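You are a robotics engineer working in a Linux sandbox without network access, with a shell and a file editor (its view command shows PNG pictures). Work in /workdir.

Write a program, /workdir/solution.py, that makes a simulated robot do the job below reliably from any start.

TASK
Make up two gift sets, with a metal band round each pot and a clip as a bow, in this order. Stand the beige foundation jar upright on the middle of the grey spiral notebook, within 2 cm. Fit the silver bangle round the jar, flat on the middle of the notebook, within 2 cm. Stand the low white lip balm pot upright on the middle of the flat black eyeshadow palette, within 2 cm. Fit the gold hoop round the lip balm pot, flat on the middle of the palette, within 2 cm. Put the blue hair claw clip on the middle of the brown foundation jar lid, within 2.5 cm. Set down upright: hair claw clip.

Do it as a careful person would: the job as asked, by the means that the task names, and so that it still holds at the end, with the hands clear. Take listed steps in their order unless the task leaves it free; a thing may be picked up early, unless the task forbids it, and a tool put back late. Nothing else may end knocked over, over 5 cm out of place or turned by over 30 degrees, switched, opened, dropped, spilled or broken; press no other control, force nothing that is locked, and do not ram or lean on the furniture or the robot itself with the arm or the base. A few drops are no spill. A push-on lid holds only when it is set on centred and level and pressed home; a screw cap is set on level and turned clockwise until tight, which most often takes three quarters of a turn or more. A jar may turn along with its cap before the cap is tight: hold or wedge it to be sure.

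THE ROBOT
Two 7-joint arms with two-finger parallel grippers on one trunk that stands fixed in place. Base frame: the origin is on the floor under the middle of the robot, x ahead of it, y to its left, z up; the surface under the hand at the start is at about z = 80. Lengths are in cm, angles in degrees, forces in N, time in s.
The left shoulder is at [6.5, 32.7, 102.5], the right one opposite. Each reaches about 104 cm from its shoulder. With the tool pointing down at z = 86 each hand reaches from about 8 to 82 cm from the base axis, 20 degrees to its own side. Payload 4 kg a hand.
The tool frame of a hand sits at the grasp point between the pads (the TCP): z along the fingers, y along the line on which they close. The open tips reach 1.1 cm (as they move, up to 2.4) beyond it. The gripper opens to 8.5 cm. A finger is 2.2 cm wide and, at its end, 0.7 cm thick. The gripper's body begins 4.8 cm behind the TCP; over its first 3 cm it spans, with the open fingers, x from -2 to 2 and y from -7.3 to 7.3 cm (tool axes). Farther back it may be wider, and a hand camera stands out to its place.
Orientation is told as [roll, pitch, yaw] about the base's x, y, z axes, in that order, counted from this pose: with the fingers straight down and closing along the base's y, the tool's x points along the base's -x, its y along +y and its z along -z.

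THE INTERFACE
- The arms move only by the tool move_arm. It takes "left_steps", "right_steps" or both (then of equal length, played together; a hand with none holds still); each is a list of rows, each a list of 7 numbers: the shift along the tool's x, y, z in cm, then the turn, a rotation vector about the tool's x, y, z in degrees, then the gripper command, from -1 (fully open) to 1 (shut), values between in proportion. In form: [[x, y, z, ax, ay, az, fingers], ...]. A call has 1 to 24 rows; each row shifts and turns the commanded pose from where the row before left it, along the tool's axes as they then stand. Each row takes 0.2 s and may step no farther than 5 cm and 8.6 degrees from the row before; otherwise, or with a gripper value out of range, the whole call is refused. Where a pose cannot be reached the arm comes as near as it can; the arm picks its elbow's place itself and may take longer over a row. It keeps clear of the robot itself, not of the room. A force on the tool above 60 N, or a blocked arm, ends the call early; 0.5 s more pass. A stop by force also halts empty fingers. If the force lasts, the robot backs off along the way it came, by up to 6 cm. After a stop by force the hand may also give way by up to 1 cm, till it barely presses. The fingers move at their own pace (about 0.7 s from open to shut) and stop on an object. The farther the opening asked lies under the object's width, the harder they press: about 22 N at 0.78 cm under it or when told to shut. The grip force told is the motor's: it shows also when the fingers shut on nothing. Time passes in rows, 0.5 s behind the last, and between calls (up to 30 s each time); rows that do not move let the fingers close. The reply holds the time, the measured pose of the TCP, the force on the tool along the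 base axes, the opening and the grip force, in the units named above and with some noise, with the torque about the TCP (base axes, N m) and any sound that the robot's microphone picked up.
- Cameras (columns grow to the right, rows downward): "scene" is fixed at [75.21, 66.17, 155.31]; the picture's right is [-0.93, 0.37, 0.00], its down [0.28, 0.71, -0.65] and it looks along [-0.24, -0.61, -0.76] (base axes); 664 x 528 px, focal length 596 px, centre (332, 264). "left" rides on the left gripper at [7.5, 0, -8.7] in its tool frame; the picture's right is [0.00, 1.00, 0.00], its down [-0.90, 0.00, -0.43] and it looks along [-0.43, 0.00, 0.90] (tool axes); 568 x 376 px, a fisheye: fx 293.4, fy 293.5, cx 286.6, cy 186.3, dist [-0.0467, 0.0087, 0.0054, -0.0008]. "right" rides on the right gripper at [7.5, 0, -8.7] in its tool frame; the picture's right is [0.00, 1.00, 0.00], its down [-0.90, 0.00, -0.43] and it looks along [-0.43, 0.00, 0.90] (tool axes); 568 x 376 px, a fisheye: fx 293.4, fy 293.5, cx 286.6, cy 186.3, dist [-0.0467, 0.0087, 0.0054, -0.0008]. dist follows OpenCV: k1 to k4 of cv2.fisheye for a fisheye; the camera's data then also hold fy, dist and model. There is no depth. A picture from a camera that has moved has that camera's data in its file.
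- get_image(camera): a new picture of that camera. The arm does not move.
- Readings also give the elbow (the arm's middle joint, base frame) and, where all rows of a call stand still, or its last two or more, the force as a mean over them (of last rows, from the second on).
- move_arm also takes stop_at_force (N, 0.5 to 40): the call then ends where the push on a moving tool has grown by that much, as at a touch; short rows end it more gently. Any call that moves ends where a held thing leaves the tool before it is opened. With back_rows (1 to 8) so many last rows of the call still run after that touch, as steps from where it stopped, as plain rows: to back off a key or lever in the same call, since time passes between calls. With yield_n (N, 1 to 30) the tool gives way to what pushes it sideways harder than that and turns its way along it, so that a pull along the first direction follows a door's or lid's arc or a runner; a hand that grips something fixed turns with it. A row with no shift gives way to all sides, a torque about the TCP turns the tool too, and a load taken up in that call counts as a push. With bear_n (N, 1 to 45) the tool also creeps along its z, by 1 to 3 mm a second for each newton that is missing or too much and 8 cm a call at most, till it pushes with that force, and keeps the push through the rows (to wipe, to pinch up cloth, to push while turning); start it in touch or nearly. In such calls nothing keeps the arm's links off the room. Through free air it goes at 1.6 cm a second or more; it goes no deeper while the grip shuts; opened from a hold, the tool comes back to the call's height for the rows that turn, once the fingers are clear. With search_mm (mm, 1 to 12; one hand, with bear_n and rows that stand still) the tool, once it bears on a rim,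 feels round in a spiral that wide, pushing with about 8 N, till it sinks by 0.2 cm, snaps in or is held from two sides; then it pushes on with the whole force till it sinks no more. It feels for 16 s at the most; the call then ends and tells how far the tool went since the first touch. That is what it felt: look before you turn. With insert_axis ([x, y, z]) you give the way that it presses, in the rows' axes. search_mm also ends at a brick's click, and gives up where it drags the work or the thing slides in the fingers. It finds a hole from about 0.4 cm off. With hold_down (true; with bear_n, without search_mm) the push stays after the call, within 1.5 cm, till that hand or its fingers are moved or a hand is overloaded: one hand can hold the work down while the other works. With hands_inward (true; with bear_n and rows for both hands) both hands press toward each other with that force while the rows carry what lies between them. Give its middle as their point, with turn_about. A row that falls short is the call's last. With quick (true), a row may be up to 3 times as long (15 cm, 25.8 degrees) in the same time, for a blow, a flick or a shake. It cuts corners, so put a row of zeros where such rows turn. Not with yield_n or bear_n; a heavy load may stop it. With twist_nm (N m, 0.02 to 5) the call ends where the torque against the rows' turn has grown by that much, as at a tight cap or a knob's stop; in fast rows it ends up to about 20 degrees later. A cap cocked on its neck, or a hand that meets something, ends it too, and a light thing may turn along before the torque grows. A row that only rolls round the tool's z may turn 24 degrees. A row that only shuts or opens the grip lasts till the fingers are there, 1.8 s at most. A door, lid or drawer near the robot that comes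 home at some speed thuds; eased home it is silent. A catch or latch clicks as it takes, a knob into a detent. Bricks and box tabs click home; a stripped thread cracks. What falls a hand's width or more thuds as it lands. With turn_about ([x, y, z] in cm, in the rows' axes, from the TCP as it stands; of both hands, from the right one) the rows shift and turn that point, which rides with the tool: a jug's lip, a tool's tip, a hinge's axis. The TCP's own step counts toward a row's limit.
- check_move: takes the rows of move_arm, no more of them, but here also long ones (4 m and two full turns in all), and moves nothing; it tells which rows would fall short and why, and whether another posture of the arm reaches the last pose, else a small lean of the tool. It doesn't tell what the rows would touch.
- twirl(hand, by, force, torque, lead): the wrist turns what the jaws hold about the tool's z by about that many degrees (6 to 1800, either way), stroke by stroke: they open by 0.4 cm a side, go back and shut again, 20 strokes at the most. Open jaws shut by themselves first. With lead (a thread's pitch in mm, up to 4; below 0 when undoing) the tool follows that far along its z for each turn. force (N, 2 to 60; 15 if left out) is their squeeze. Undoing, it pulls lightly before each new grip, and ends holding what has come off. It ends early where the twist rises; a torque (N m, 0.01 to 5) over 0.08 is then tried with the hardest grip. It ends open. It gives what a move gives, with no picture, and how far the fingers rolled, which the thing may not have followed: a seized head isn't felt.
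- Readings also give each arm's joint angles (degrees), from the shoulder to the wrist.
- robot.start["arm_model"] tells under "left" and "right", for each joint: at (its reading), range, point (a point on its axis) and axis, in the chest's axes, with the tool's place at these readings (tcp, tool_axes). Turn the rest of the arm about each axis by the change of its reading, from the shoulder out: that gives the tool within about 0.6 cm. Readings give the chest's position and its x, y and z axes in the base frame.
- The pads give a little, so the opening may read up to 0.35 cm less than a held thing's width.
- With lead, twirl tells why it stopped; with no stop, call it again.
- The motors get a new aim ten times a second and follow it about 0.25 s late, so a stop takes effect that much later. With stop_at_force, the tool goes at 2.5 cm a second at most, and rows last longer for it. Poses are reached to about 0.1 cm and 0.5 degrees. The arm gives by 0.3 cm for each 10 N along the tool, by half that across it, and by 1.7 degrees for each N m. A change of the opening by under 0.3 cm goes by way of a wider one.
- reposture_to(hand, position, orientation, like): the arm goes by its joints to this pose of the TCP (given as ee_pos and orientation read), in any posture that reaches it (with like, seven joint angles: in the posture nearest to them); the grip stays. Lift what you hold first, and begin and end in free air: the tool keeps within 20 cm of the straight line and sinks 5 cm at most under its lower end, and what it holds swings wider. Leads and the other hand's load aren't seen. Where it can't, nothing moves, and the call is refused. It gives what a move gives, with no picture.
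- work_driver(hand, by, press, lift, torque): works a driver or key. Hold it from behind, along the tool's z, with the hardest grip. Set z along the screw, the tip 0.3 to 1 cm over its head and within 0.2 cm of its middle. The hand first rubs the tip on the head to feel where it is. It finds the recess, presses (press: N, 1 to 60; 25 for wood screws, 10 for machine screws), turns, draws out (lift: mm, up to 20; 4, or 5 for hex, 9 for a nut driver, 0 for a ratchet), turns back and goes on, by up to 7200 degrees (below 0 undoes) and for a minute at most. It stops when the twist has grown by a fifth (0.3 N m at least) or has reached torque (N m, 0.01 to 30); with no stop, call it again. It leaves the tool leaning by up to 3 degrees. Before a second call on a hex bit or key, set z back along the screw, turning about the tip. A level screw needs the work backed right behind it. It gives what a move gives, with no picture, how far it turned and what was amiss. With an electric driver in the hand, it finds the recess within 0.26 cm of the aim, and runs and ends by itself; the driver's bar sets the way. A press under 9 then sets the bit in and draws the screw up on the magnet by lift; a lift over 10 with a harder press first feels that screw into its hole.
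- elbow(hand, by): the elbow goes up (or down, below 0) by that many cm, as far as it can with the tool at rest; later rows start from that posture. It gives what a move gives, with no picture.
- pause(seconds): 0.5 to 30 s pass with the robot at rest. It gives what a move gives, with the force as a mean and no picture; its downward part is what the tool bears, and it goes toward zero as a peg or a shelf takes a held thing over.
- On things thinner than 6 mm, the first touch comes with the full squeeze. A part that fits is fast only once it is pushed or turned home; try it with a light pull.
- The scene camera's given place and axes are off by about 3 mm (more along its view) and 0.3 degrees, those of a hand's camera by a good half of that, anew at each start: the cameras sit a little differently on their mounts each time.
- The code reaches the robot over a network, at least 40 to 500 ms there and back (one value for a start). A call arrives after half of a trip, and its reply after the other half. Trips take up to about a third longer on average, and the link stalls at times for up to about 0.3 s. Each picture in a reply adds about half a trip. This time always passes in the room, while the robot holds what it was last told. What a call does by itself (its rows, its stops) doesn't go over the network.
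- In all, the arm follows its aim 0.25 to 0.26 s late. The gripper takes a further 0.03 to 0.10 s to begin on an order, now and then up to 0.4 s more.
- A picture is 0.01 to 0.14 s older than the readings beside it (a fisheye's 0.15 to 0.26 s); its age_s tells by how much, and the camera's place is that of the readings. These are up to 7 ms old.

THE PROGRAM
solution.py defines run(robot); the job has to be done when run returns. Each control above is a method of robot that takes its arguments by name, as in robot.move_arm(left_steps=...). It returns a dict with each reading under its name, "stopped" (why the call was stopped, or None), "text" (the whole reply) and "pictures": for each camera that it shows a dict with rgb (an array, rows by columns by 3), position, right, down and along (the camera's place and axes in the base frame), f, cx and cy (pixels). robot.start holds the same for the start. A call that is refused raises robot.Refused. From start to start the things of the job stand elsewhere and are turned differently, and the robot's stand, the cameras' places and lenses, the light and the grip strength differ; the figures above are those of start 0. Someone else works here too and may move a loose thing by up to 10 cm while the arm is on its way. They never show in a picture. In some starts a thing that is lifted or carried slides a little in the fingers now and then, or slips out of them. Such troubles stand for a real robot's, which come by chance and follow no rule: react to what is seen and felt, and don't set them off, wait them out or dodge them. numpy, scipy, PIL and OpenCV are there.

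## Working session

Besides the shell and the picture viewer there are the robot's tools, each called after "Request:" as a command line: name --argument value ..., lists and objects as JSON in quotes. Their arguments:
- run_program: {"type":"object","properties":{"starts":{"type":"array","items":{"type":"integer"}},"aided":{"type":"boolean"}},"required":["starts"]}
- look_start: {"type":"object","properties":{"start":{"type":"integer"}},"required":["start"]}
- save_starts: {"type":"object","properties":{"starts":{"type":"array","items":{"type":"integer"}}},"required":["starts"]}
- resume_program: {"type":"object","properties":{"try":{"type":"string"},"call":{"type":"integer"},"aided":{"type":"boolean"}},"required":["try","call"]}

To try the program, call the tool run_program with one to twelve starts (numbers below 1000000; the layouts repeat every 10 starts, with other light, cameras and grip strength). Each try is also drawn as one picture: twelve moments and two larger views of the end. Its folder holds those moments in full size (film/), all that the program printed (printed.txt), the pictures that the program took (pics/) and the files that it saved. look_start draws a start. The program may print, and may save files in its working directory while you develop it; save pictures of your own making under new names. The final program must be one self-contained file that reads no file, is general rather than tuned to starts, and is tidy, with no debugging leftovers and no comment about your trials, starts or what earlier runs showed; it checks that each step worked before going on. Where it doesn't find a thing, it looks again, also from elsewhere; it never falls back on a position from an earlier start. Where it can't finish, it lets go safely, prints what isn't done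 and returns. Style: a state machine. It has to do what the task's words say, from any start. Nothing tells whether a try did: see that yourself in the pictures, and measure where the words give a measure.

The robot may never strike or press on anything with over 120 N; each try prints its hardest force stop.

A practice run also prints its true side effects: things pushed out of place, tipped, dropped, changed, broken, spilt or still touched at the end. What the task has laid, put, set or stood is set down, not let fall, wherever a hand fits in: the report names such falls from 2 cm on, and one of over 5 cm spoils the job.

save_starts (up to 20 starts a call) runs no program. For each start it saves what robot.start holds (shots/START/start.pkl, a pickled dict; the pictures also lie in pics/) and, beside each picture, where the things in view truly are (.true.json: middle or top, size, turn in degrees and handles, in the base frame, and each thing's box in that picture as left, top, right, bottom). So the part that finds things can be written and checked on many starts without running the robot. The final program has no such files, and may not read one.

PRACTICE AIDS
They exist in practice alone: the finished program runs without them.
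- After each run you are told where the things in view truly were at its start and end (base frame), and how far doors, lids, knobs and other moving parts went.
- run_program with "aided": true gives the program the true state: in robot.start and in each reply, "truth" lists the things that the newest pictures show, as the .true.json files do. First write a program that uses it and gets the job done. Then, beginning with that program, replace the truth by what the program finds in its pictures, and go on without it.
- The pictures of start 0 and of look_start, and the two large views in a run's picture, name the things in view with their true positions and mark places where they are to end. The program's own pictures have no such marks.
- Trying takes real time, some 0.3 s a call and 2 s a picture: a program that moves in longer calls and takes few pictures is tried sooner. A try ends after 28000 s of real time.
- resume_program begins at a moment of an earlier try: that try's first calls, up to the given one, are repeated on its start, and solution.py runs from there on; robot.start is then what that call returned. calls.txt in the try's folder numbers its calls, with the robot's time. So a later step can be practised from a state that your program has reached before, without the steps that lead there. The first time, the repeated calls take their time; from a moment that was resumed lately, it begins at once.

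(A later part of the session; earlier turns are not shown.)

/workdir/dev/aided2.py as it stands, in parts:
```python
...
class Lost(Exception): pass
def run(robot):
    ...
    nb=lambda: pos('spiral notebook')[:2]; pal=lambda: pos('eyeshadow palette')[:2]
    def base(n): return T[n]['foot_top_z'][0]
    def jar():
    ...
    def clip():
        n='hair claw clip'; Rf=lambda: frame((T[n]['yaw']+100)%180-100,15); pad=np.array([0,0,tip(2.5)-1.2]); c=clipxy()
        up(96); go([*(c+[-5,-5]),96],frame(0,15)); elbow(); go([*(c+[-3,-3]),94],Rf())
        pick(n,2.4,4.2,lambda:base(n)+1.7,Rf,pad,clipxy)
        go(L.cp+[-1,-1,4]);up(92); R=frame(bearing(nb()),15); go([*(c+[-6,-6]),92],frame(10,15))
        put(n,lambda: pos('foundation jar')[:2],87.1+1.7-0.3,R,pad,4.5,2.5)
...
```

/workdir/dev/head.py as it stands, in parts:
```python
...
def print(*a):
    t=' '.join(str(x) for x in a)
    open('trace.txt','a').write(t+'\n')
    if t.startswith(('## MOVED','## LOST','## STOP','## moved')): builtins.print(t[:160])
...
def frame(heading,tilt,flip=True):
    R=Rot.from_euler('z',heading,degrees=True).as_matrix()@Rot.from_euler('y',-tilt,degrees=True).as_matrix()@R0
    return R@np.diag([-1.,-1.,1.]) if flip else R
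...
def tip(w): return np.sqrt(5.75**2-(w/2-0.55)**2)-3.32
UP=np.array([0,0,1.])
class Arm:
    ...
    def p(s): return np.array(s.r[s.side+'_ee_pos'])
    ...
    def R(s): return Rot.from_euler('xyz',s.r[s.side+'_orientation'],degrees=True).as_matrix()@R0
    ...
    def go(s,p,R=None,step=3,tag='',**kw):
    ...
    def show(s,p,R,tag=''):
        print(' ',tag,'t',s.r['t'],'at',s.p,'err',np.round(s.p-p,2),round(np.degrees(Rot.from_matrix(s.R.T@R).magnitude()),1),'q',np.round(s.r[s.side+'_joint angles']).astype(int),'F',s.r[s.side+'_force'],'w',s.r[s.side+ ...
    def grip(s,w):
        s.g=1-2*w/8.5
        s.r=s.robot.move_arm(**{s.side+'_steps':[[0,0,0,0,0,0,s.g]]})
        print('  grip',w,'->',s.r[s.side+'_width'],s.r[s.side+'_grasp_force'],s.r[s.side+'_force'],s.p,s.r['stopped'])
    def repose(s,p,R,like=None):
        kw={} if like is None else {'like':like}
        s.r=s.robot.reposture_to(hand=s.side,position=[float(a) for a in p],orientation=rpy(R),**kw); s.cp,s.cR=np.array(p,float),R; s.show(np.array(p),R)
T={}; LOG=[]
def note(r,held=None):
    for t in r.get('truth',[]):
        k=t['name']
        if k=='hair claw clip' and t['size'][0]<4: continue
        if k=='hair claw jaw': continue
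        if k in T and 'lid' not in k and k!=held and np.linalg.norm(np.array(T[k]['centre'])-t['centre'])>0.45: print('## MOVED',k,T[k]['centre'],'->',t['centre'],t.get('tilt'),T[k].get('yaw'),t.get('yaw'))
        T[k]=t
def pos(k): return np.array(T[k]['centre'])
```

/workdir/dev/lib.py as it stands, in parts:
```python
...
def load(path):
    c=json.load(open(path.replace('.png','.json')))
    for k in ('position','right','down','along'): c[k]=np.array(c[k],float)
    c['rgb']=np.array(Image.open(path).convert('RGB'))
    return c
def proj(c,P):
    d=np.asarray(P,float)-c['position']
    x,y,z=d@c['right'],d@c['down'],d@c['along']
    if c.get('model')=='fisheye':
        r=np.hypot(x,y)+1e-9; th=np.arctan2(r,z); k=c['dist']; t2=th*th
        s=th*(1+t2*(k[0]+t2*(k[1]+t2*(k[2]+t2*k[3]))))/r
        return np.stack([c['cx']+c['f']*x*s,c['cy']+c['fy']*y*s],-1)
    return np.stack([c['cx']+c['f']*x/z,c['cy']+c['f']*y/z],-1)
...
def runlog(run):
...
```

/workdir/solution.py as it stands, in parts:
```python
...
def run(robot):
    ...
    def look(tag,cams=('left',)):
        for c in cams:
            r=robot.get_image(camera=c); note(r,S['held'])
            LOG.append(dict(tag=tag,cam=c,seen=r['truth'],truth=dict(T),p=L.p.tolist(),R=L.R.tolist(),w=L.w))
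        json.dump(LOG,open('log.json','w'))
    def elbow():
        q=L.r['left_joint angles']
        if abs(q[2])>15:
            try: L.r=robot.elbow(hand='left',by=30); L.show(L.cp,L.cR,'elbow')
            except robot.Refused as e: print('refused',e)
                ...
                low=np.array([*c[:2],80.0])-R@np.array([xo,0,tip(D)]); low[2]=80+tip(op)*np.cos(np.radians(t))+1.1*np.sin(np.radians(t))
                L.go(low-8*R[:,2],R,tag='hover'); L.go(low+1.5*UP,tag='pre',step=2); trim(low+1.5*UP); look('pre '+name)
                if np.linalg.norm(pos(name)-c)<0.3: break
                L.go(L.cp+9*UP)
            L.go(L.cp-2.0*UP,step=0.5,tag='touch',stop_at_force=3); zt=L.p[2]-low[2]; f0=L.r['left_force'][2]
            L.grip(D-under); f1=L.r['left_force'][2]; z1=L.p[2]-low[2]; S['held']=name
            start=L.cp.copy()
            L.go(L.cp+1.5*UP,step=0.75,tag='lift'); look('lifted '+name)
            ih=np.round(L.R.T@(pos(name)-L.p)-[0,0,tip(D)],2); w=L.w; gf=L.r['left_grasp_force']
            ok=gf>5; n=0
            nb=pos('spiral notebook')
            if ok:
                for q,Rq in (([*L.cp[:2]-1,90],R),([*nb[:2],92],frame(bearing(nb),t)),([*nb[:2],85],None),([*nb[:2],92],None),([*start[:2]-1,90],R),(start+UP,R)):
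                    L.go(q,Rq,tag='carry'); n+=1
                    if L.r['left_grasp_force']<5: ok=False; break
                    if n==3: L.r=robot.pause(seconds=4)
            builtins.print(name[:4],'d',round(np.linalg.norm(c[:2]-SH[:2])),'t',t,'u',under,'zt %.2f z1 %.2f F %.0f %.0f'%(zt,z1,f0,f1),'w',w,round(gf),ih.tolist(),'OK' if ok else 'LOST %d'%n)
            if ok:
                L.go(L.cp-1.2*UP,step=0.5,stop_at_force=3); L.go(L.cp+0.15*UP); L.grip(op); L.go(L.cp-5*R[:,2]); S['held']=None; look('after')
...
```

```bash
cd /workdir; cut -c1-260 runs/007_start8/trace.txt | grep -v "carry" | head -90
```

```text
   t 2.6 at [ 27.82 -27.87 107.99] err [-0.18  0.13 -0.01] 0.1 q [ 18 -12   4 111   1  81 166] F [0.6, -0.7, -0.9] w 8.51 0.0  []
   t 10.0 at [ 41.99  29.98 107.98] err [-0.01 -0.02 -0.02] 0.2 q [-20 -17 -20 123  -9  38   4] F [0.5, -0.4, -0.4] w 8.55 0.0  []
   t 12.6 at [ 54.86   5.05 103.11] err [-0.14  0.05  0.11] 0.1 q [  0  19 -39 102  29  30 -24] F [1.1, 0.3, -0.1] w 8.55 0.1  []
  elbow t 14.0 at [ 54.84   5.1  103.07] err [-0.16  0.1   0.07] 0.1 q [ 10  17 -25 102  17  28 -14] F [-0.8, 0.8, 0.5] w 8.55 0.1  []
  grip 8.5 -> 8.55 0.0 [0.6, 0.6, 0.3] [ 54.84   5.1  103.08] None
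   t 15.7 at [ 54.84   5.1  103.08] err [-0.16  0.1   0.08] 0.1 q [ 10  17 -25 102  17  28 -15] F [0.9, -0.2, -0.7] w 8.55 0.0  []
  hover t 18.0 at [68.79 -6.8  89.14] err [-0.1  -0.21  0.01] 0.3 q [ 28  64 -20  30  19  77  -6] F [1.1, -1.7, 0.6] w 8.55 0.1  []
  pre t 19.3 at [70.16 -7.42 83.28] err [ 0.09 -0.09  0.52] 3.0 q [ 27  67 -19  36  19  66  -7] F [-8.6, 7.5, 5.5] w 8.55 0.0  []
  trim t 20.1 at [70.02 -7.33 82.49] err [ 0.05 -0.09  0.26] 2.3 q [ 27  67 -19  36  19  66  -7] F [-6.7, 6.6, 2.8] w 8.55 0.0  []
  trim t 20.8 at [70.  -7.3 82.5] err [-0.02 -0.06  0.  ] 2.2 q [ 27  68 -19  36  19  66  -7] F [-8.5, 7.2, 1.5] w 8.55 0.0  []
  touch t 22.0 at [70.09 -7.37 82.29] err [ 0.07 -0.13  1.79] 2.9 q [ 27  67 -19  38  19  64  -7] F [-0.5, 0.3, -0.7] w 8.55 0.0 stopped in row 3 (left hand): the force on the tool changed by as much as was asked; the commanded pose now li []
  grip 6.4 -> 6.46 0.2 [-0.1, 0.1, 1.3] [70.06 -7.39 82.48] None
  lift t 24.1 at [70.1  -7.36 84.01] err [0.01 0.01 0.22] 0.3 q [ 27  66 -19  36  19  67  -6] F [-0.2, -0.4, 0.0] w 6.46 0.1  []
   t 26.8 at [ 55.18   4.74 103.23] err [ 0.18 -0.26  0.23] 0.4 q [ 13  17 -22 101  16  29 -14] F [-0.5, 0.2, 0.4] w 6.46 0.1  []
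  grip 8.5 -> 8.5 0.0 [0.0, -0.9, 0.4] [ 55.18   4.72 103.2 ] None
   t 28.7 at [ 55.18   4.71 103.2 ] err [ 0.18 -0.29  0.2 ] 0.5 q [ 13  17 -22 101  16  29 -14] F [-0.6, -0.3, -0.6] w 8.5 0.0  []
  hover t 31.0 at [69.02 -6.62 89.25] err [ 0.13 -0.03  0.12] 0.4 q [ 28  65 -18  27  17  79  -4] F [-0.6, -0.2, 1.4] w 8.5 0.0  []
  pre t 32.3 at [70.28 -7.48 83.71] err [ 0.21 -0.15  0.95] 3.5 q [ 27  66 -18  37  18  65  -6] F [-19.0, 10.7, -4.4] w 8.5 0.1  []
  trim t 33.1 at [69.65 -7.36 81.54] err [-0.2  -0.18 -0.26] 1.4 q [ 28  68 -17  36  18  66  -6] F [-3.8, 1.7, -1.3] w 8.5 0.0  []
  trim t 33.8 at [69.72 -7.1  82.21] err [-0.55  0.05 -0.81] 0.8 q [ 28  68 -17  33  17  69  -5] F [-12.4, 6.6, -5.0] w 8.5 0.1  []
  touch t 34.9 at [69.83 -7.14 82.23] err [-0.44  0.01  1.21] 1.2 q [ 28  68 -17  34  17  68  -5] F [0.6, 0.7, 1.0] w 8.5 0.2 stopped in row 2 (left hand): the force on the tool changed by as much as was asked; the commanded pose now li []
  grip 4.4 -> 4.49 1.6 [-4.8, 1.6, 7.1] [69.76 -7.35 82.81] None
  lift t 37.0 at [69.78 -7.12 83.68] err [-0.05  0.02 -0.05] 0.3 q [ 28  68 -17  33  17  70  -5] F [-1.4, 2.5, 0.2] w 4.46 0.0  []
   t 39.9 at [ 55.19   4.95 102.99] err [ 0.19 -0.05 -0.01] 0.4 q [ 13  17 -21 102  14  28 -12] F [-0.6, -0.2, 0.0] w 4.37 0.0  []
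  grip 8.5 -> 8.5 0.1 [0.0, 0.2, 0.2] [ 55.21   4.92 103.05] None
   t 42.0 at [ 55.21   4.92 103.04] err [ 0.21 -0.08  0.04] 0.4 q [ 13  17 -21 102  14  29 -12] F [-0.2, 0.6, -1.1] w 8.5 0.1  []
  hover t 44.3 at [68.89 -6.26 89.16] err [-0.17 -0.1   0.05] 0.6 q [ 28  62 -17  35  16  73  -5] F [1.0, -0.9, 0.0] w 8.5 0.0  []
  pre t 45.7 at [70.45 -7.07 82.87] err [-0.03 -0.04  0.08] 0.7 q [ 28  67 -16  36  16  66  -5] F [-8.1, 6.3, 6.2] w 8.5 0.1  []
  touch t 46.7 at [70.45 -7.07 82.8 ] err [-0.03 -0.04  2.01] 0.8 q [ 28  67 -16  36  16  66  -5] F [-2.5, 1.6, 1.5] w 8.5 0.0 stopped in row 2 (left hand): the force on the tool changed by as much as was asked; the commanded pose now li []
  grip 6.4 -> 6.46 0.1 [-2.2, 2.5, 0.8] [70.41 -7.04 82.83] None
  lift t 48.6 at [70.39 -6.92 83.87] err [-0.06  0.15 -0.43] 0.7 q [ 28  67 -16  34  16  68  -5] F [-5.1, 4.7, -3.2] w 6.46 0.0  []
   t 51.4 at [ 55.17   4.71 103.3 ] err [ 0.17 -0.29  0.3 ] 1.2 q [ 15  17 -19 100  13  30 -11] F [0.6, -0.4, 1.4] w 6.46 0.0  []
  grip 7.2 -> 7.27 0.1 [-0.3, -0.1, 0.2] [ 55.19   4.69 103.27] None
   t 53.3 at [ 55.19   4.69 103.28] err [ 0.19 -0.31  0.28] 1.2 q [ 15  17 -19 100  13  30 -11] F [0.6, 0.4, 0.7] w 7.27 0.0  []
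  hover t 55.9 at [ 7.564e+01 -3.000e-02  8.937e+01] err [ 0.06 -0.04 -0.12] 1.1 q [ 22  64 -14  29  13  72  -4] F [-0.4, -0.4, 0.7] w 7.27 0.1  []
  pre t 57.4 at [77.64 -0.84 83.2 ] err [ 0.07  0.09 -0.1 ] 1.0 q [ 23  72 -13  23  13  70  -3] F [0.4, 0.5, -1.1] w 7.27 0.1  []
  trim t 58.2 at [77.59 -0.9  83.43] err [0.08 0.12 0.04] 1.0 q [ 23  72 -13  23  13  70  -3] F [0.9, -0.2, -0.8] w 7.27 0.0  []
  trim t 58.9 at [77.53 -1.   83.18] err [ 0.04  0.05 -0.08] 1.0 q [ 23  72 -13  23  13  70  -3] F [1.0, 0.7, 0.1] w 7.27 0.1  []
  touch t 60.5 at [77.45 -0.83 81.8 ] err [-0.04  0.22  0.54] 1.1 q [ 23  72 -13  26  13  68  -4] F [-0.4, 0.2, 0.7] w 7.27 0.1 stopped in row 4 (left hand): the force on the tool changed by as much as was asked; the commanded pose now li []
  grip 5.0 -> 6.01 30.7 [-1.3, -0.4, 4.9] [77.4  -1.03 82.14] None
  lift t 62.8 at [77.34 -0.98 82.61] err [-0.11 -0.15 -0.69] 0.1 q [ 23  72 -13  25  13  69  -4] F [-1.2, 0.6, 0.6] w 5.03 0.1 stopped in row 2 (left hand): the held thing left the tool; the commanded pose is now the measured one []
   t 65.7 at [ 54.88   5.09 102.97] err [-0.12  0.09 -0.03] 0.2 q [ 16  16 -17 103  12  27 -10] F [0.1, -0.1, -1.1] w 5.03 0.0  []
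  grip 7.2 -> 7.25 0.1 [0.1, 0.4, -0.1] [ 54.9    5.06 102.95] None
   t 67.9 at [ 54.9    5.06 102.95] err [-0.1   0.06 -0.05] 0.1 q [ 16  16 -17 103  12  27 -10] F [-0.7, 0.1, 0.2] w 7.25 0.1  []
  hover t 70.3 at [75.69  0.18 89.42] err [-0.09 -0.03 -0.07] 0.2 q [ 22  63 -12  33  12  69  -4] F [0.6, -0.1, 1.1] w 7.25 0.1  []
  pre t 71.8 at [77.71 -0.81 83.24] err [-0.07 -0.08 -0.06] 0.1 q [ 23  71 -12  27  12  67  -3] F [0.2, 0.9, -0.1] w 7.25 0.1  []
  trim t 72.5 at [77.79 -0.68 83.34] err [-0.05 -0.03 -0.01] 0.3 q [ 23  70 -12  27  12  67  -3] F [0.1, -0.2, -0.6] w 7.25 0.2  []
  touch t 74.3 at [77.89 -0.64 81.77] err [0.05 0.01 0.42] 0.2 q [ 23  71 -11  28  12  66  -3] F [-0.3, 0.4, 0.6] w 7.25 0.3 stopped in row 4 (left hand): the force on the tool changed by as much as was asked; the commanded pose now li []
  grip 3.0 -> 6.0 37.1 [-0.3, 0.0, 4.6] [77.94 -0.68 82.14] None
  lift t 76.4 at [77.77 -0.72 83.36] err [-0.12 -0.08  0.09] 0.1 q [ 23  71 -11  26  12  67  -3] F [0.0, 0.0, 0.4] w 6.0 36.8  []
   t 92.8 at [77.8  -0.61 82.15] err [-0.09  0.03  0.58] 0.1 q [23 71 -9 28 10 66 -2] F [-0.8, 0.1, -0.5] w 6.0 37.0 stopped in row 3 (left hand): the force on the tool changed by as much as was asked; the commanded pose now li []
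   t 93.5 at [77.8  -0.58 82.24] err [ 0.    0.03 -0.06] 0.1 q [23 71 -9 28 10 66 -2] F [-1.1, 0.0, -0.1] w 6.0 37.0  []
  grip 7.2 -> 7.13 0.1 [0.2, -0.6, 0.1] [77.8  -0.58 82.29] None
   t 95.4 at [76.59 -0.22 87.17] err [ 0.04 -0.2   0.06] 0.2 q [23 66 -9 30 10 68 -3] F [0.2, 0.0, -0.7] w 7.13 0.1  []
## MOVED hoop earring [77.5, -0.6, 81.4] -> [77.5, -0.4, 80.2] 0 -176.0 -176.0
  grip 7.2 -> 7.13 0.1 [0.5, 0.2, 1.0] [76.59 -0.21 87.1 ] None
   t 97.7 at [76.56 -0.26 95.16] err [ 0.01 -0.24  0.16] 0.1 q [24 67 -9 13  9 84 -1] F [0.6, 0.0, 0.5] w 7.13 0.2  []
  hover t 98.7 at [75.95  0.33 89.74] err [ 0.17 -0.07  0.25] 0.2 q [23 63 -9 32  9 70 -3] F [0.3, 0.4, 1.2] w 7.13 0.1  []
  pre t 100.1 at [77.9  -0.82 83.31] err [ 0.12 -0.29  0.01] 0.3 q [24 71 -9 25  9 68 -2] F [0.0, -0.1, 0.6] w 7.13 0.0  []
  trim t 100.8 at [77.71 -0.4  83.39] err [ 0.06 -0.16  0.11] 0.2 q [23 70 -9 28  9 67 -2] F [-0.2, 0.2, -0.4] w 7.13 0.0  []
  trim t 101.6 at [77.79 -0.47 83.13] err [ 0.07 -0.1  -0.06] 0.2 q [23 70 -9 27  9 67 -2] F [0.7, 0.2, 0.0] w 7.13 0.0  []
  touch t 103.2 at [77.81 -0.43 81.81] err [ 0.09 -0.06  0.62] 0.2 q [23 71 -9 28  9 65 -2] F [0.8, -0.3, 0.6] w 7.18 0.0 stopped in row 4 (left hand): the force on the tool changed by as much as was asked; the commanded pose now li []
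  grip 5.0 -> 6.01 33.7 [0.8, 0.0, 3.7] [77.9  -0.56 82.15] None
  lift t 105.3 at [77.72 -0.48 83.16] err [-0.09 -0.05 -0.15] 0.0 q [23 70 -9 27  9 67 -2] F [-0.6, 0.1, -0.1] w 6.01 0.1  []
   t 108.3 at [ 54.82   5.1  103.06] err [-0.18  0.1   0.06] 0.3 q [ 20  15 -12 103   8  27  -7] F [0.2, 0.1, 0.4] w 5.83 35.2  []
## MOVED hoop earring [77.3, -0.3, 81.2] -> [54.8, 5.1, 100.9] 19 -176.0 168.0
   t 109.2 at [54.87  4.9  99.96] err [-0.13 -0.1  -0.04] 0.4 q [ 21  18 -11 106  10  21  -9] F [-1.1, -1.0, -0.9] w 5.83 35.1  []
   t 112.0 at [ 41.68  29.94 107.65] err [-0.32 -0.06 -0.35] 0.4 q [  5  -4  -1 107   1  62  -6] F [0.3, -0.5, -0.3] w 5.83 34.6  []
```

```bash
cd /workdir; python - <<'E'
import sys; sys.path.insert(0,'dev')
from lib import *
ims=[]
for r in ['007_start8','007_start9']:
    for e in runlog(r):
        if e['tag'].startswith('lifted hoop') or (e['tag'].startswith('lifted bang') and r[-1]=='9') or (e['tag'].startswith('pre bang') and r[-1]=='8' and len(ims)==0):
            im=np.array(Image.open(e['file']).convert('RGB'))
            if e['tag'].startswith('pre'): im=cv2.resize(im,(700,480))
            else: im=cv2.resize(im[136:376,112:462],None,fx=2,fy=2,interpolation=cv2.INTER_CUBIC)
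            cv2.putText(im,f"{r} {e['tag']} {e['w']}",(5,20),0,0.6,(255,0,0),2); ims.append(im)
while len(ims)%3: ims.append(ims[0]*0)
Image.fromarray(np.vstack([np.hstack(ims[i:i+3]) for i in range(0,len(ims),3)])).save('v/a.png')
E
```

```text
(no output)
```

View /workdir/v/a.png

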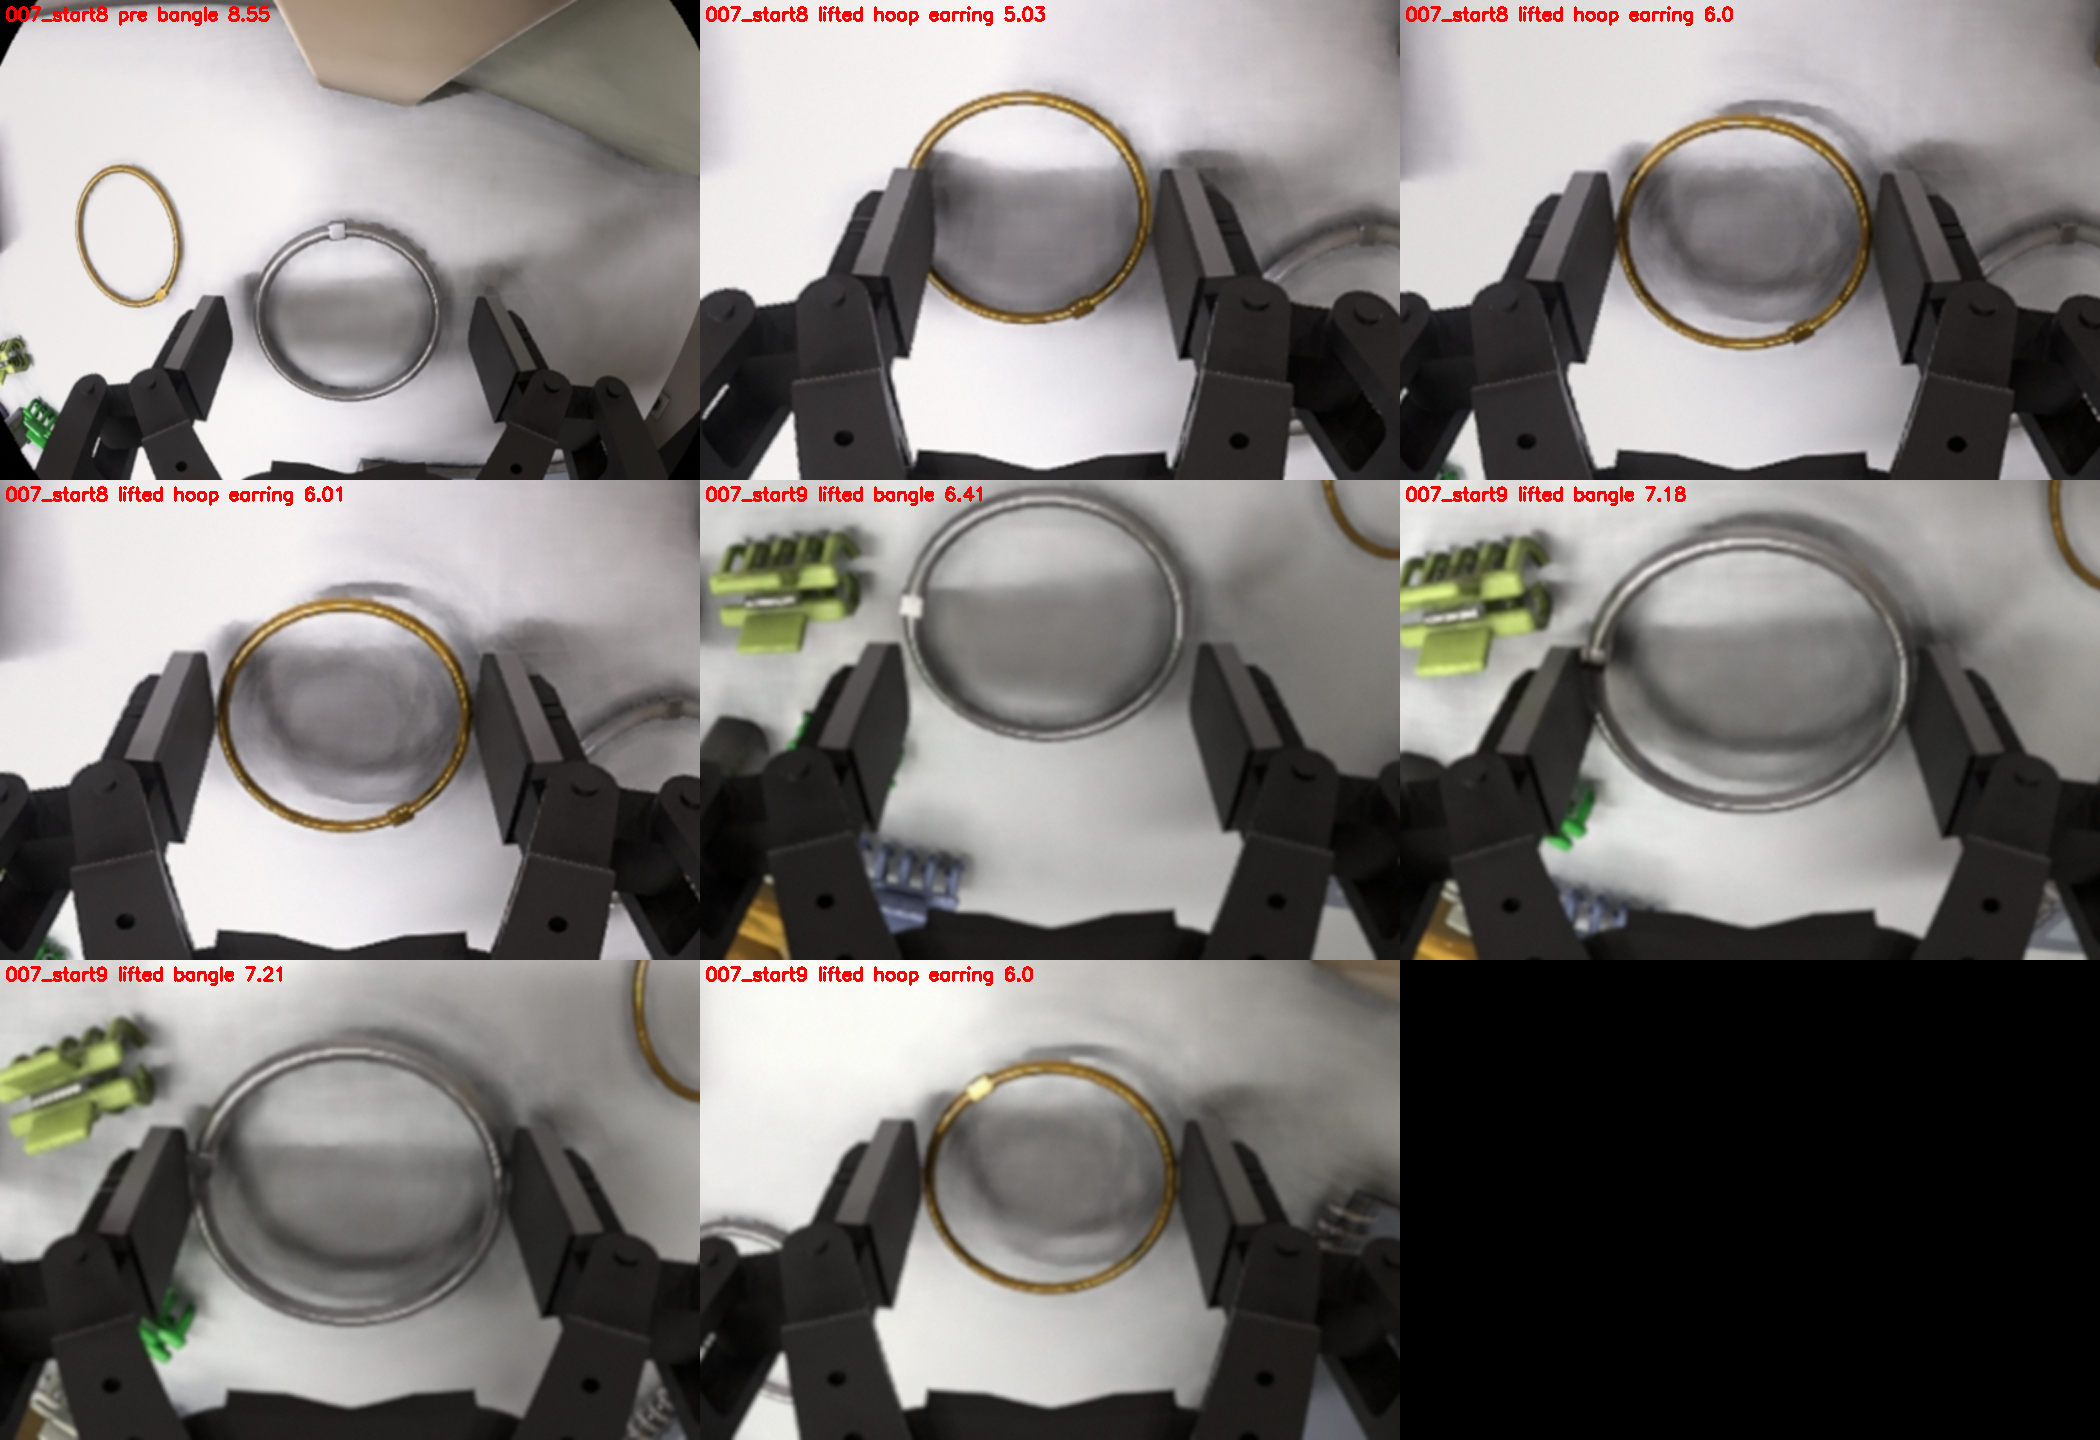

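```bash
cd /workdir; cat > dev/exp2_body.py <<'E'
SH=np.array([6.5,32.7,102.5])
def run(robot):
    L,Rr=Arm(robot,'left'),Arm(robot,'right')
    note(robot.start); S={'held':None}
    def look(tag,cams=('left',)):
        for c in cams:
            r=robot.get_image(camera=c)
            for t in r['truth']: T[t['name']]=t
            LOG.append(dict(tag=tag,cam=c,seen=r['truth'],truth=dict(T),p=L.p.tolist(),R=L.R.tolist(),w=L.w))
        json.dump(LOG,open('log.json','w'))
    def elbow():
        q=L.r['left_joint angles']
        if abs(q[2])>15:
            try: L.r=robot.elbow(hand='left',by=30); L.show(L.cp,L.cR,'elbow')
            except robot.Refused as e: print('refused',e)
    def trim(p,n=2):
        for k in range(n):
            e=L.p-p
            if np.linalg.norm(e)<0.1: break
            L.go(L.cp-e,tag='trim')
    def bearing(p): return np.degrees(np.arctan2(p[1]-SH[1],p[0]-SH[0]))
    Rr.go([28,-28,108])
    L.repose([42,30,108],frame(0,35),[0,10,0,90,0,60,0])
    L.go([55,5,103],frame(-30,35)); elbow(); look('survey',('left','scene'))
    nb=pos('spiral notebook')
    def cycle(name,D,t,rel,home):
        op=min(8.5,D+1.2); L.grip(op)
        xo=-1.1+float(np.clip(0.07/np.tan(np.radians(t+0.01)),0.3,1.1))
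        for k in range(3):
            c=pos(name); b=bearing(c); z0=T[name]['foot_top_z'][0]
            sgn=1 if T[name]['tilt']<90 else 1
            hd=b+((T[name]['yaw']+rel-b+15)%30-15); R=frame(hd,t)
            low=np.array([*c[:2],z0])-R@np.array([xo,0,tip(D)]); low[2]=z0+tip(op)*np.cos(np.radians(t))+1.1*np.sin(np.radians(t))
            if k or np.linalg.norm(L.cp-low)>9: L.go([*L.cp[:2],max(L.cp[2],93)]); L.go(low-8*R[:,2],R,tag='hover')
            L.go(low+1.5*UP,R,tag='pre',step=2); trim(low+1.5*UP)
            if z0>80.5: break
            look('pre '+name)
            if np.linalg.norm(pos(name)-c)<0.3: break
        L.go(L.cp-2.0*UP,step=0.5,tag='touch',stop_at_force=3); zt=L.p[2]-low[2]
        L.grip(D-1.5); w=L.w; start=L.cp.copy(); ok=True; n=0; ev=[]
        off=L.cp-np.array([*c[:2],z0]); goal=np.array([*home,81.1])+off
        path=[start+1.5*UP,start+8*UP,goal+8*UP,goal+[4,0,8],goal+[-4,3,4],goal+[0,-3,8],goal+4*UP,goal+1.2*UP]
        for q in path:
            L.go(q,tag='carry'); n+=1
            if L.r['left_grasp_force']<15 or abs(L.w-w)>0.05: ev.append((n,L.w,round(L.r['left_grasp_force']))); w=L.w
            if L.w<D-0.7: ok=False; break
        if ok:
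            L.go(L.cp-1.5*UP,step=0.5,stop_at_force=3); L.go(L.cp+0.2*UP); L.grip(op); L.go(L.cp-5*R[:,2]); look('after')
        else:
            L.go([*L.cp[:2],100]); L.go([55,5,103],frame(-30,35)); look('relook',('left','scene'))
        builtins.print(name[:4],'t',t,'rel',rel,'zt %.2f'%zt,'w',w,ev,'OK' if ok else 'LOST')
        return T[name]['tilt'] in (0,1,179,180)
    a=np.radians(T['spiral notebook']['yaw']); ax=np.array([-np.sin(a),np.cos(a)])
    for name,D,home in (('hoop earring',6.0,nb[:2]+5*ax),('bangle',7.4,nb[:2]-5*ax)):
        for t,rel in ((24,15),(0,15),(22,15),(0,15),(0,0),(22,15),(0,15)):
            if not cycle(name,D,t,rel,home): break
    L.go([*L.cp[:2],100]); L.go([42,30,108],frame(0,15))
E
cat dev/head.py dev/exp2_body.py > solution.py; python -c "import ast;ast.parse(open('solution.py').read())"
```

```text
(no output)
```

Request:
run_program --starts '[8,9]' --aided true

```text
start 8: the program ran to its end; ended at 279 s after 266 calls; force stops 0; side effects: none; picture: runs/008_start8/film.png
truly, at the start (base frame, cm): foundation jar middle [73.5, 33.9, 82.8], turned -120.0 degrees; spiral notebook middle [48.5, -1.7, 80.7], turned -135.0 degrees; bangle middle [69.7, -7.1, 80.2], turned -26.0 degrees; lip balm pot middle [71.6, 29.3, 81.1], turned -125.0 degrees; eyeshadow palette middle [55.5, 18.0, 80.4], turned -135.0 degrees; hoop earring middle [77.3, -0.8, 80.2], turned -175.0 degrees; hair claw clip middle [66.5, 16.6, 81.6], turned -125.0 degrees; foundation jar lid middle [73.5, 33.9, 84.7], turned -120.0 degrees; notebook cover middle [49.2, -1.8, 81.0], turned to -0.0 degrees (shut 0.0, open 180.0); eyeshadow palette lid middle [55.5, 18.1, 81.3], turned to -0.0 degrees (shut 0.0, open 120.0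); perfume bottle cap middle [67.2, 24.4, 85.9], turned -120.0 degrees; perfume bottle middle [67.2, 24.4, 83.1], turned -120.0 degrees; hair cream tube middle [75.7, 24.4, 96.7], turned -117.0 degrees; lip balm pot lid middle [71.6, 29.3, 82.1], turned -125.0 degrees; hair claw clip middle [68.9, 20.1, 81.2], turned -147.0 degrees; hair claw jaw middle [67.6, 15.9, 81.4], turned to -0.0 degrees (shut 0.0, open 50.0)
truly, at the end (base frame, cm): foundation jar middle [73.5, 33.9, 82.8], turned -120.0 degrees; spiral notebook middle [48.5, -1.7, 80.7], turned -135.0 degrees; bangle middle [45.5, 2.3, 81.3], turned -25.0 degrees; eyeshadow palette middle [55.5, 18.0, 80.4], turned -135.0 degrees; hoop earring middle [56.1, -5.3, 81.2], turned -174.0 degrees; hair claw clip middle [66.5, 16.6, 81.6], turned -125.0 degrees; foundation jar lid middle [73.5, 33.9, 84.7], turned -120.0 degrees; eyeshadow palette lid middle [55.5, 18.1, 81.3], turned to -0.0 degrees (shut 0.0, open 120.0); perfume bottle cap middle [67.2, 24.4, 85.9], turned -120.0 degrees; perfume bottle middle [67.2, 24.4, 83.1], turned -120.0 degrees; hair cream tube middle [75.7, 24.4, 96.7], turned -117.0 degrees; lip balm pot lid middle [71.6, 29.3, 82.1], turned -125.0 degrees; hair claw clip middle [68.9, 20.1, 81.2], turned -147.0 degrees; hair claw jaw middle [67.6, 15.9, 81.4], turned to -0.0 degrees (shut 0.0, open 50.0); hair claw jaw middle [69.4, 19.2, 80.9], turned to -0.0 degrees (shut 0.0, open 50.0); lipstick middle [73.8, 19.0, 83.3], turned -115.0 degrees
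truly, parts that move: notebook cover turns from 0 (shut) to 180 (open) degrees: -0 at the start, -0 to -0 on the way, -0 at the end; eyeshadow palette lid turns from 0 (shut) to 120 (open) degrees: -0 at the start, -0 to -0 on the way, -0 at the end; hair claw jaw turns from 0 (shut) to 50 (open) degrees: -0 at the start, -0 to -0 on the way, -0 at the end; hair claw jaw turns from 0 (shut) to 50 (open) degrees: -0 at the start, -0 to -0 on the way, -0 at the end; hair claw jaw turns from 0 (shut) to 50 (open) degrees: -0 at the start, -0 to -0 on the way, -0 at the end; hair claw jaw turns from 0 (shut) to 50 (open) degrees: -0 at the start, -0 to -0 on the way, -0 at the end; trinket box lid turns from 0 (shut) to 110 (open) degrees: 21.8 at the start, 21.8 to 21.8 on the way, 21.8 at the end; hair claw jaw turns from 0 (shut) to 50 (open) degrees: -0 at the start, -0 to -0 on the way, -0 at the end
hoop t 24 rel 15 zt 0.00 w 5.8 [] OK
hoop t 0 rel 15 zt 0.01 w 5.8 [] OK
hoop t 22 rel 15 zt -0.02 w 5.79 [] OK
hoop t 0 rel 15 zt 0.01 w 5.81 [] OK
hoop t 0 rel 0 zt -0.03 w 6.0 [] OK
hoop t 22 rel 15 zt 0.08 w 5.79 [] OK
hoop t 0 rel 15 zt -0.00 w 4.46 [(4, 4.46, 0)] LOST
bang t 24 rel 15 zt 0.00 w 7.22 [] OK
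bang t 0 rel 15 zt -0.01 w 7.18 [] OK
bang t 22 rel 15 zt -0.02 w 7.19 [] OK
bang t 0 rel 15 zt -0.02 w 7.2 [] OK
bang t 0 rel 0 zt -0.01 w 7.43 [] OK
bang t 22 rel 15 zt -0.03 w 7.19 [] OK
bang t 0 rel 15 zt -0.02 w 7.2 [] OK

start 9: the program ran to its end; ended at 359 s after 256 calls; force stops 0; side effects: none; picture: runs/008_start9/film.png
truly, at the start (base frame, cm): foundation jar middle [73.5, 33.9, 82.8], turned -120.0 degrees; spiral notebook middle [56.8, -9.9, 80.7], turned 131.0 degrees; bangle middle [66.7, 5.4, 80.2], turned 53.0 degrees; lip balm pot middle [71.6, 29.3, 81.1], turned -125.0 degrees; eyeshadow palette middle [55.5, 18.0, 80.4], turned -135.0 degrees; hoop earring middle [75.6, -2.6, 80.2], turned 5.0 degrees; hair claw clip middle [66.6, 16.6, 81.6], turned -125.0 degrees; foundation jar lid middle [73.5, 33.9, 84.7], turned -120.0 degrees; eyeshadow palette lid middle [55.5, 18.0, 81.3], turned to -0.0 degrees (shut 0.0, open 120.0); perfume bottle cap middle [67.2, 24.4, 85.9], turned -120.0 degrees; notebook cover middle [56.6, -10.6, 81.0], turned to -0.0 degrees (shut 0.0, open 180.0); perfume bottle middle [67.2, 24.4, 83.1], turned -120.0 degrees; hair cream tube middle [75.7, 24.4, 96.7], turned -117.0 degrees; lip balm pot lid middle [71.6, 29.3, 82.1], turned -125.0 degrees; hair claw clip middle [68.9, 20.0, 81.2], turned -147.0 degrees; hair claw jaw middle [67.6, 15.8, 81.4], turned to -0.0 degrees (shut 0.0, open 50.0)
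truly, at the end (base frame, cm): foundation jar middle [73.5, 33.9, 82.8], turned -120.0 degrees; spiral notebook middle [56.8, -9.9, 80.7], turned 131.0 degrees; bangle middle [65.5, -4.3, 81.6], turned 49.0 degrees; lip balm pot middle [71.6, 29.3, 81.1], turned -125.0 degrees; eyeshadow palette middle [55.5, 18.0, 80.4], turned -135.0 degrees; hoop earring middle [51.3, -10.6, 81.2], turned -9.0 degrees; hair claw clip middle [66.6, 16.6, 81.6], turned -125.0 degrees; foundation jar lid middle [73.5, 33.9, 84.7], turned -120.0 degrees; eyeshadow palette lid middle [55.5, 18.0, 81.3], turned to -0.0 degrees (shut 0.0, open 120.0); perfume bottle cap middle [67.2, 24.4, 85.9], turned -120.0 degrees; perfume bottle middle [67.2, 24.4, 83.1], turned -120.0 degrees; hair cream tube middle [75.7, 24.4, 96.7], turned -117.0 degrees; lip balm pot lid middle [71.6, 29.3, 82.1], turned -125.0 degrees; hair claw clip middle [68.9, 20.0, 81.2], turned -147.0 degrees; hair claw jaw middle [67.6, 15.8, 81.4], turned to -0.0 degrees (shut 0.0, open 50.0); hair claw jaw middle [69.4, 19.1, 80.9], turned to -0.0 degrees (shut 0.0, open 50.0)
truly, parts that move: eyeshadow palette lid turns from 0 (shut) to 120 (open) degrees: -0 at the start, -0 to -0 on the way, -0 at the end; notebook cover turns from 0 (shut) to 180 (open) degrees: -0 at the start, -0 to -0 on the way, -0 at the end; hair claw jaw turns from 0 (shut) to 50 (open) degrees: -0 at the start, -0 to -0 on the way, -0 at the end; hair claw jaw turns from 0 (shut) to 50 (open) degrees: -0 at the start, -0 to -0 on the way, -0 at the end; hair claw jaw turns from 0 (shut) to 50 (open) degrees: -0 at the start, -0 to -0 on the way, -0 at the end; hair claw jaw turns from 0 (shut) to 50 (open) degrees: -0 at the start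, -0 to -0 on the way, -0 at the end; hair claw jaw turns from 0 (shut) to 50 (open) degrees: -0 at the start, -0 to -0 on the way, -0 at the end; trinket box lid turns from 0 (shut) to 110 (open) degrees: 21.8 at the start, 21.8 to 21.8 on the way, 21.8 at the end
hoop t 24 rel 15 zt 0.00 w 5.8 [] OK
hoop t 0 rel 15 zt -0.02 w 5.78 [] OK
hoop t 22 rel 15 zt -0.05 w 5.8 [] OK
hoop t 0 rel 15 zt -0.00 w 5.79 [(2, 5.79, 0)] OK
hoop t 0 rel 0 zt -0.01 w 5.92 [(5, 5.92, 36)] OK
hoop t 22 rel 15 zt -0.01 w 5.83 [] OK
hoop t 0 rel 15 zt 0.02 w 4.48 [(5, 4.48, 0)] LOST
bang t 24 rel 15 zt 0.00 w 7.2 [] OK
bang t 0 rel 15 zt -0.00 w 7.21 [] OK
bang t 22 rel 15 zt -0.01 w 7.19 [] OK
bang t 0 rel 15 zt -0.01 w 7.21 [] OK
bang t 0 rel 0 zt -0.02 w 7.42 [] OK
bang t 22 rel 15 zt -0.01 w 7.2 [] OK
bang t 0 rel 15 zt -0.01 w 5.93 [(4, 5.93, 0)] LOST
```

```bash
cd /workdir; python - <<'E'
import sys; sys.path.insert(0,'dev')
from lib import *
runs=['004_start0']+[f'005_start{i}' for i in range(1,5)]+[f'006_start{i}' for i in range(5,11)]
rows=[]
for r in runs:
    L=[e for e in runlog(r) if e['tag'].startswith('survey')]
    T=L[-1]['truth']; j=np.array(T['foundation jar']['centre']); row=[]
    for e in L[:6]:
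        c=load(e['file']); uv=proj(c,j+[-2,-9,0]).astype(int)
        im=np.pad(c['rgb'],((200,200),(200,200),(0,0)))[uv[1]+200-80:uv[1]+200+70,uv[0]+200-130:uv[0]+200+130]
        row.append(im)
    while len(row)<6: row.append(row[0]*0)
    rows.append(np.hstack(row))
Image.fromarray(np.vstack(rows)).save('v/a.png')
E
```

```text
(no output)
```

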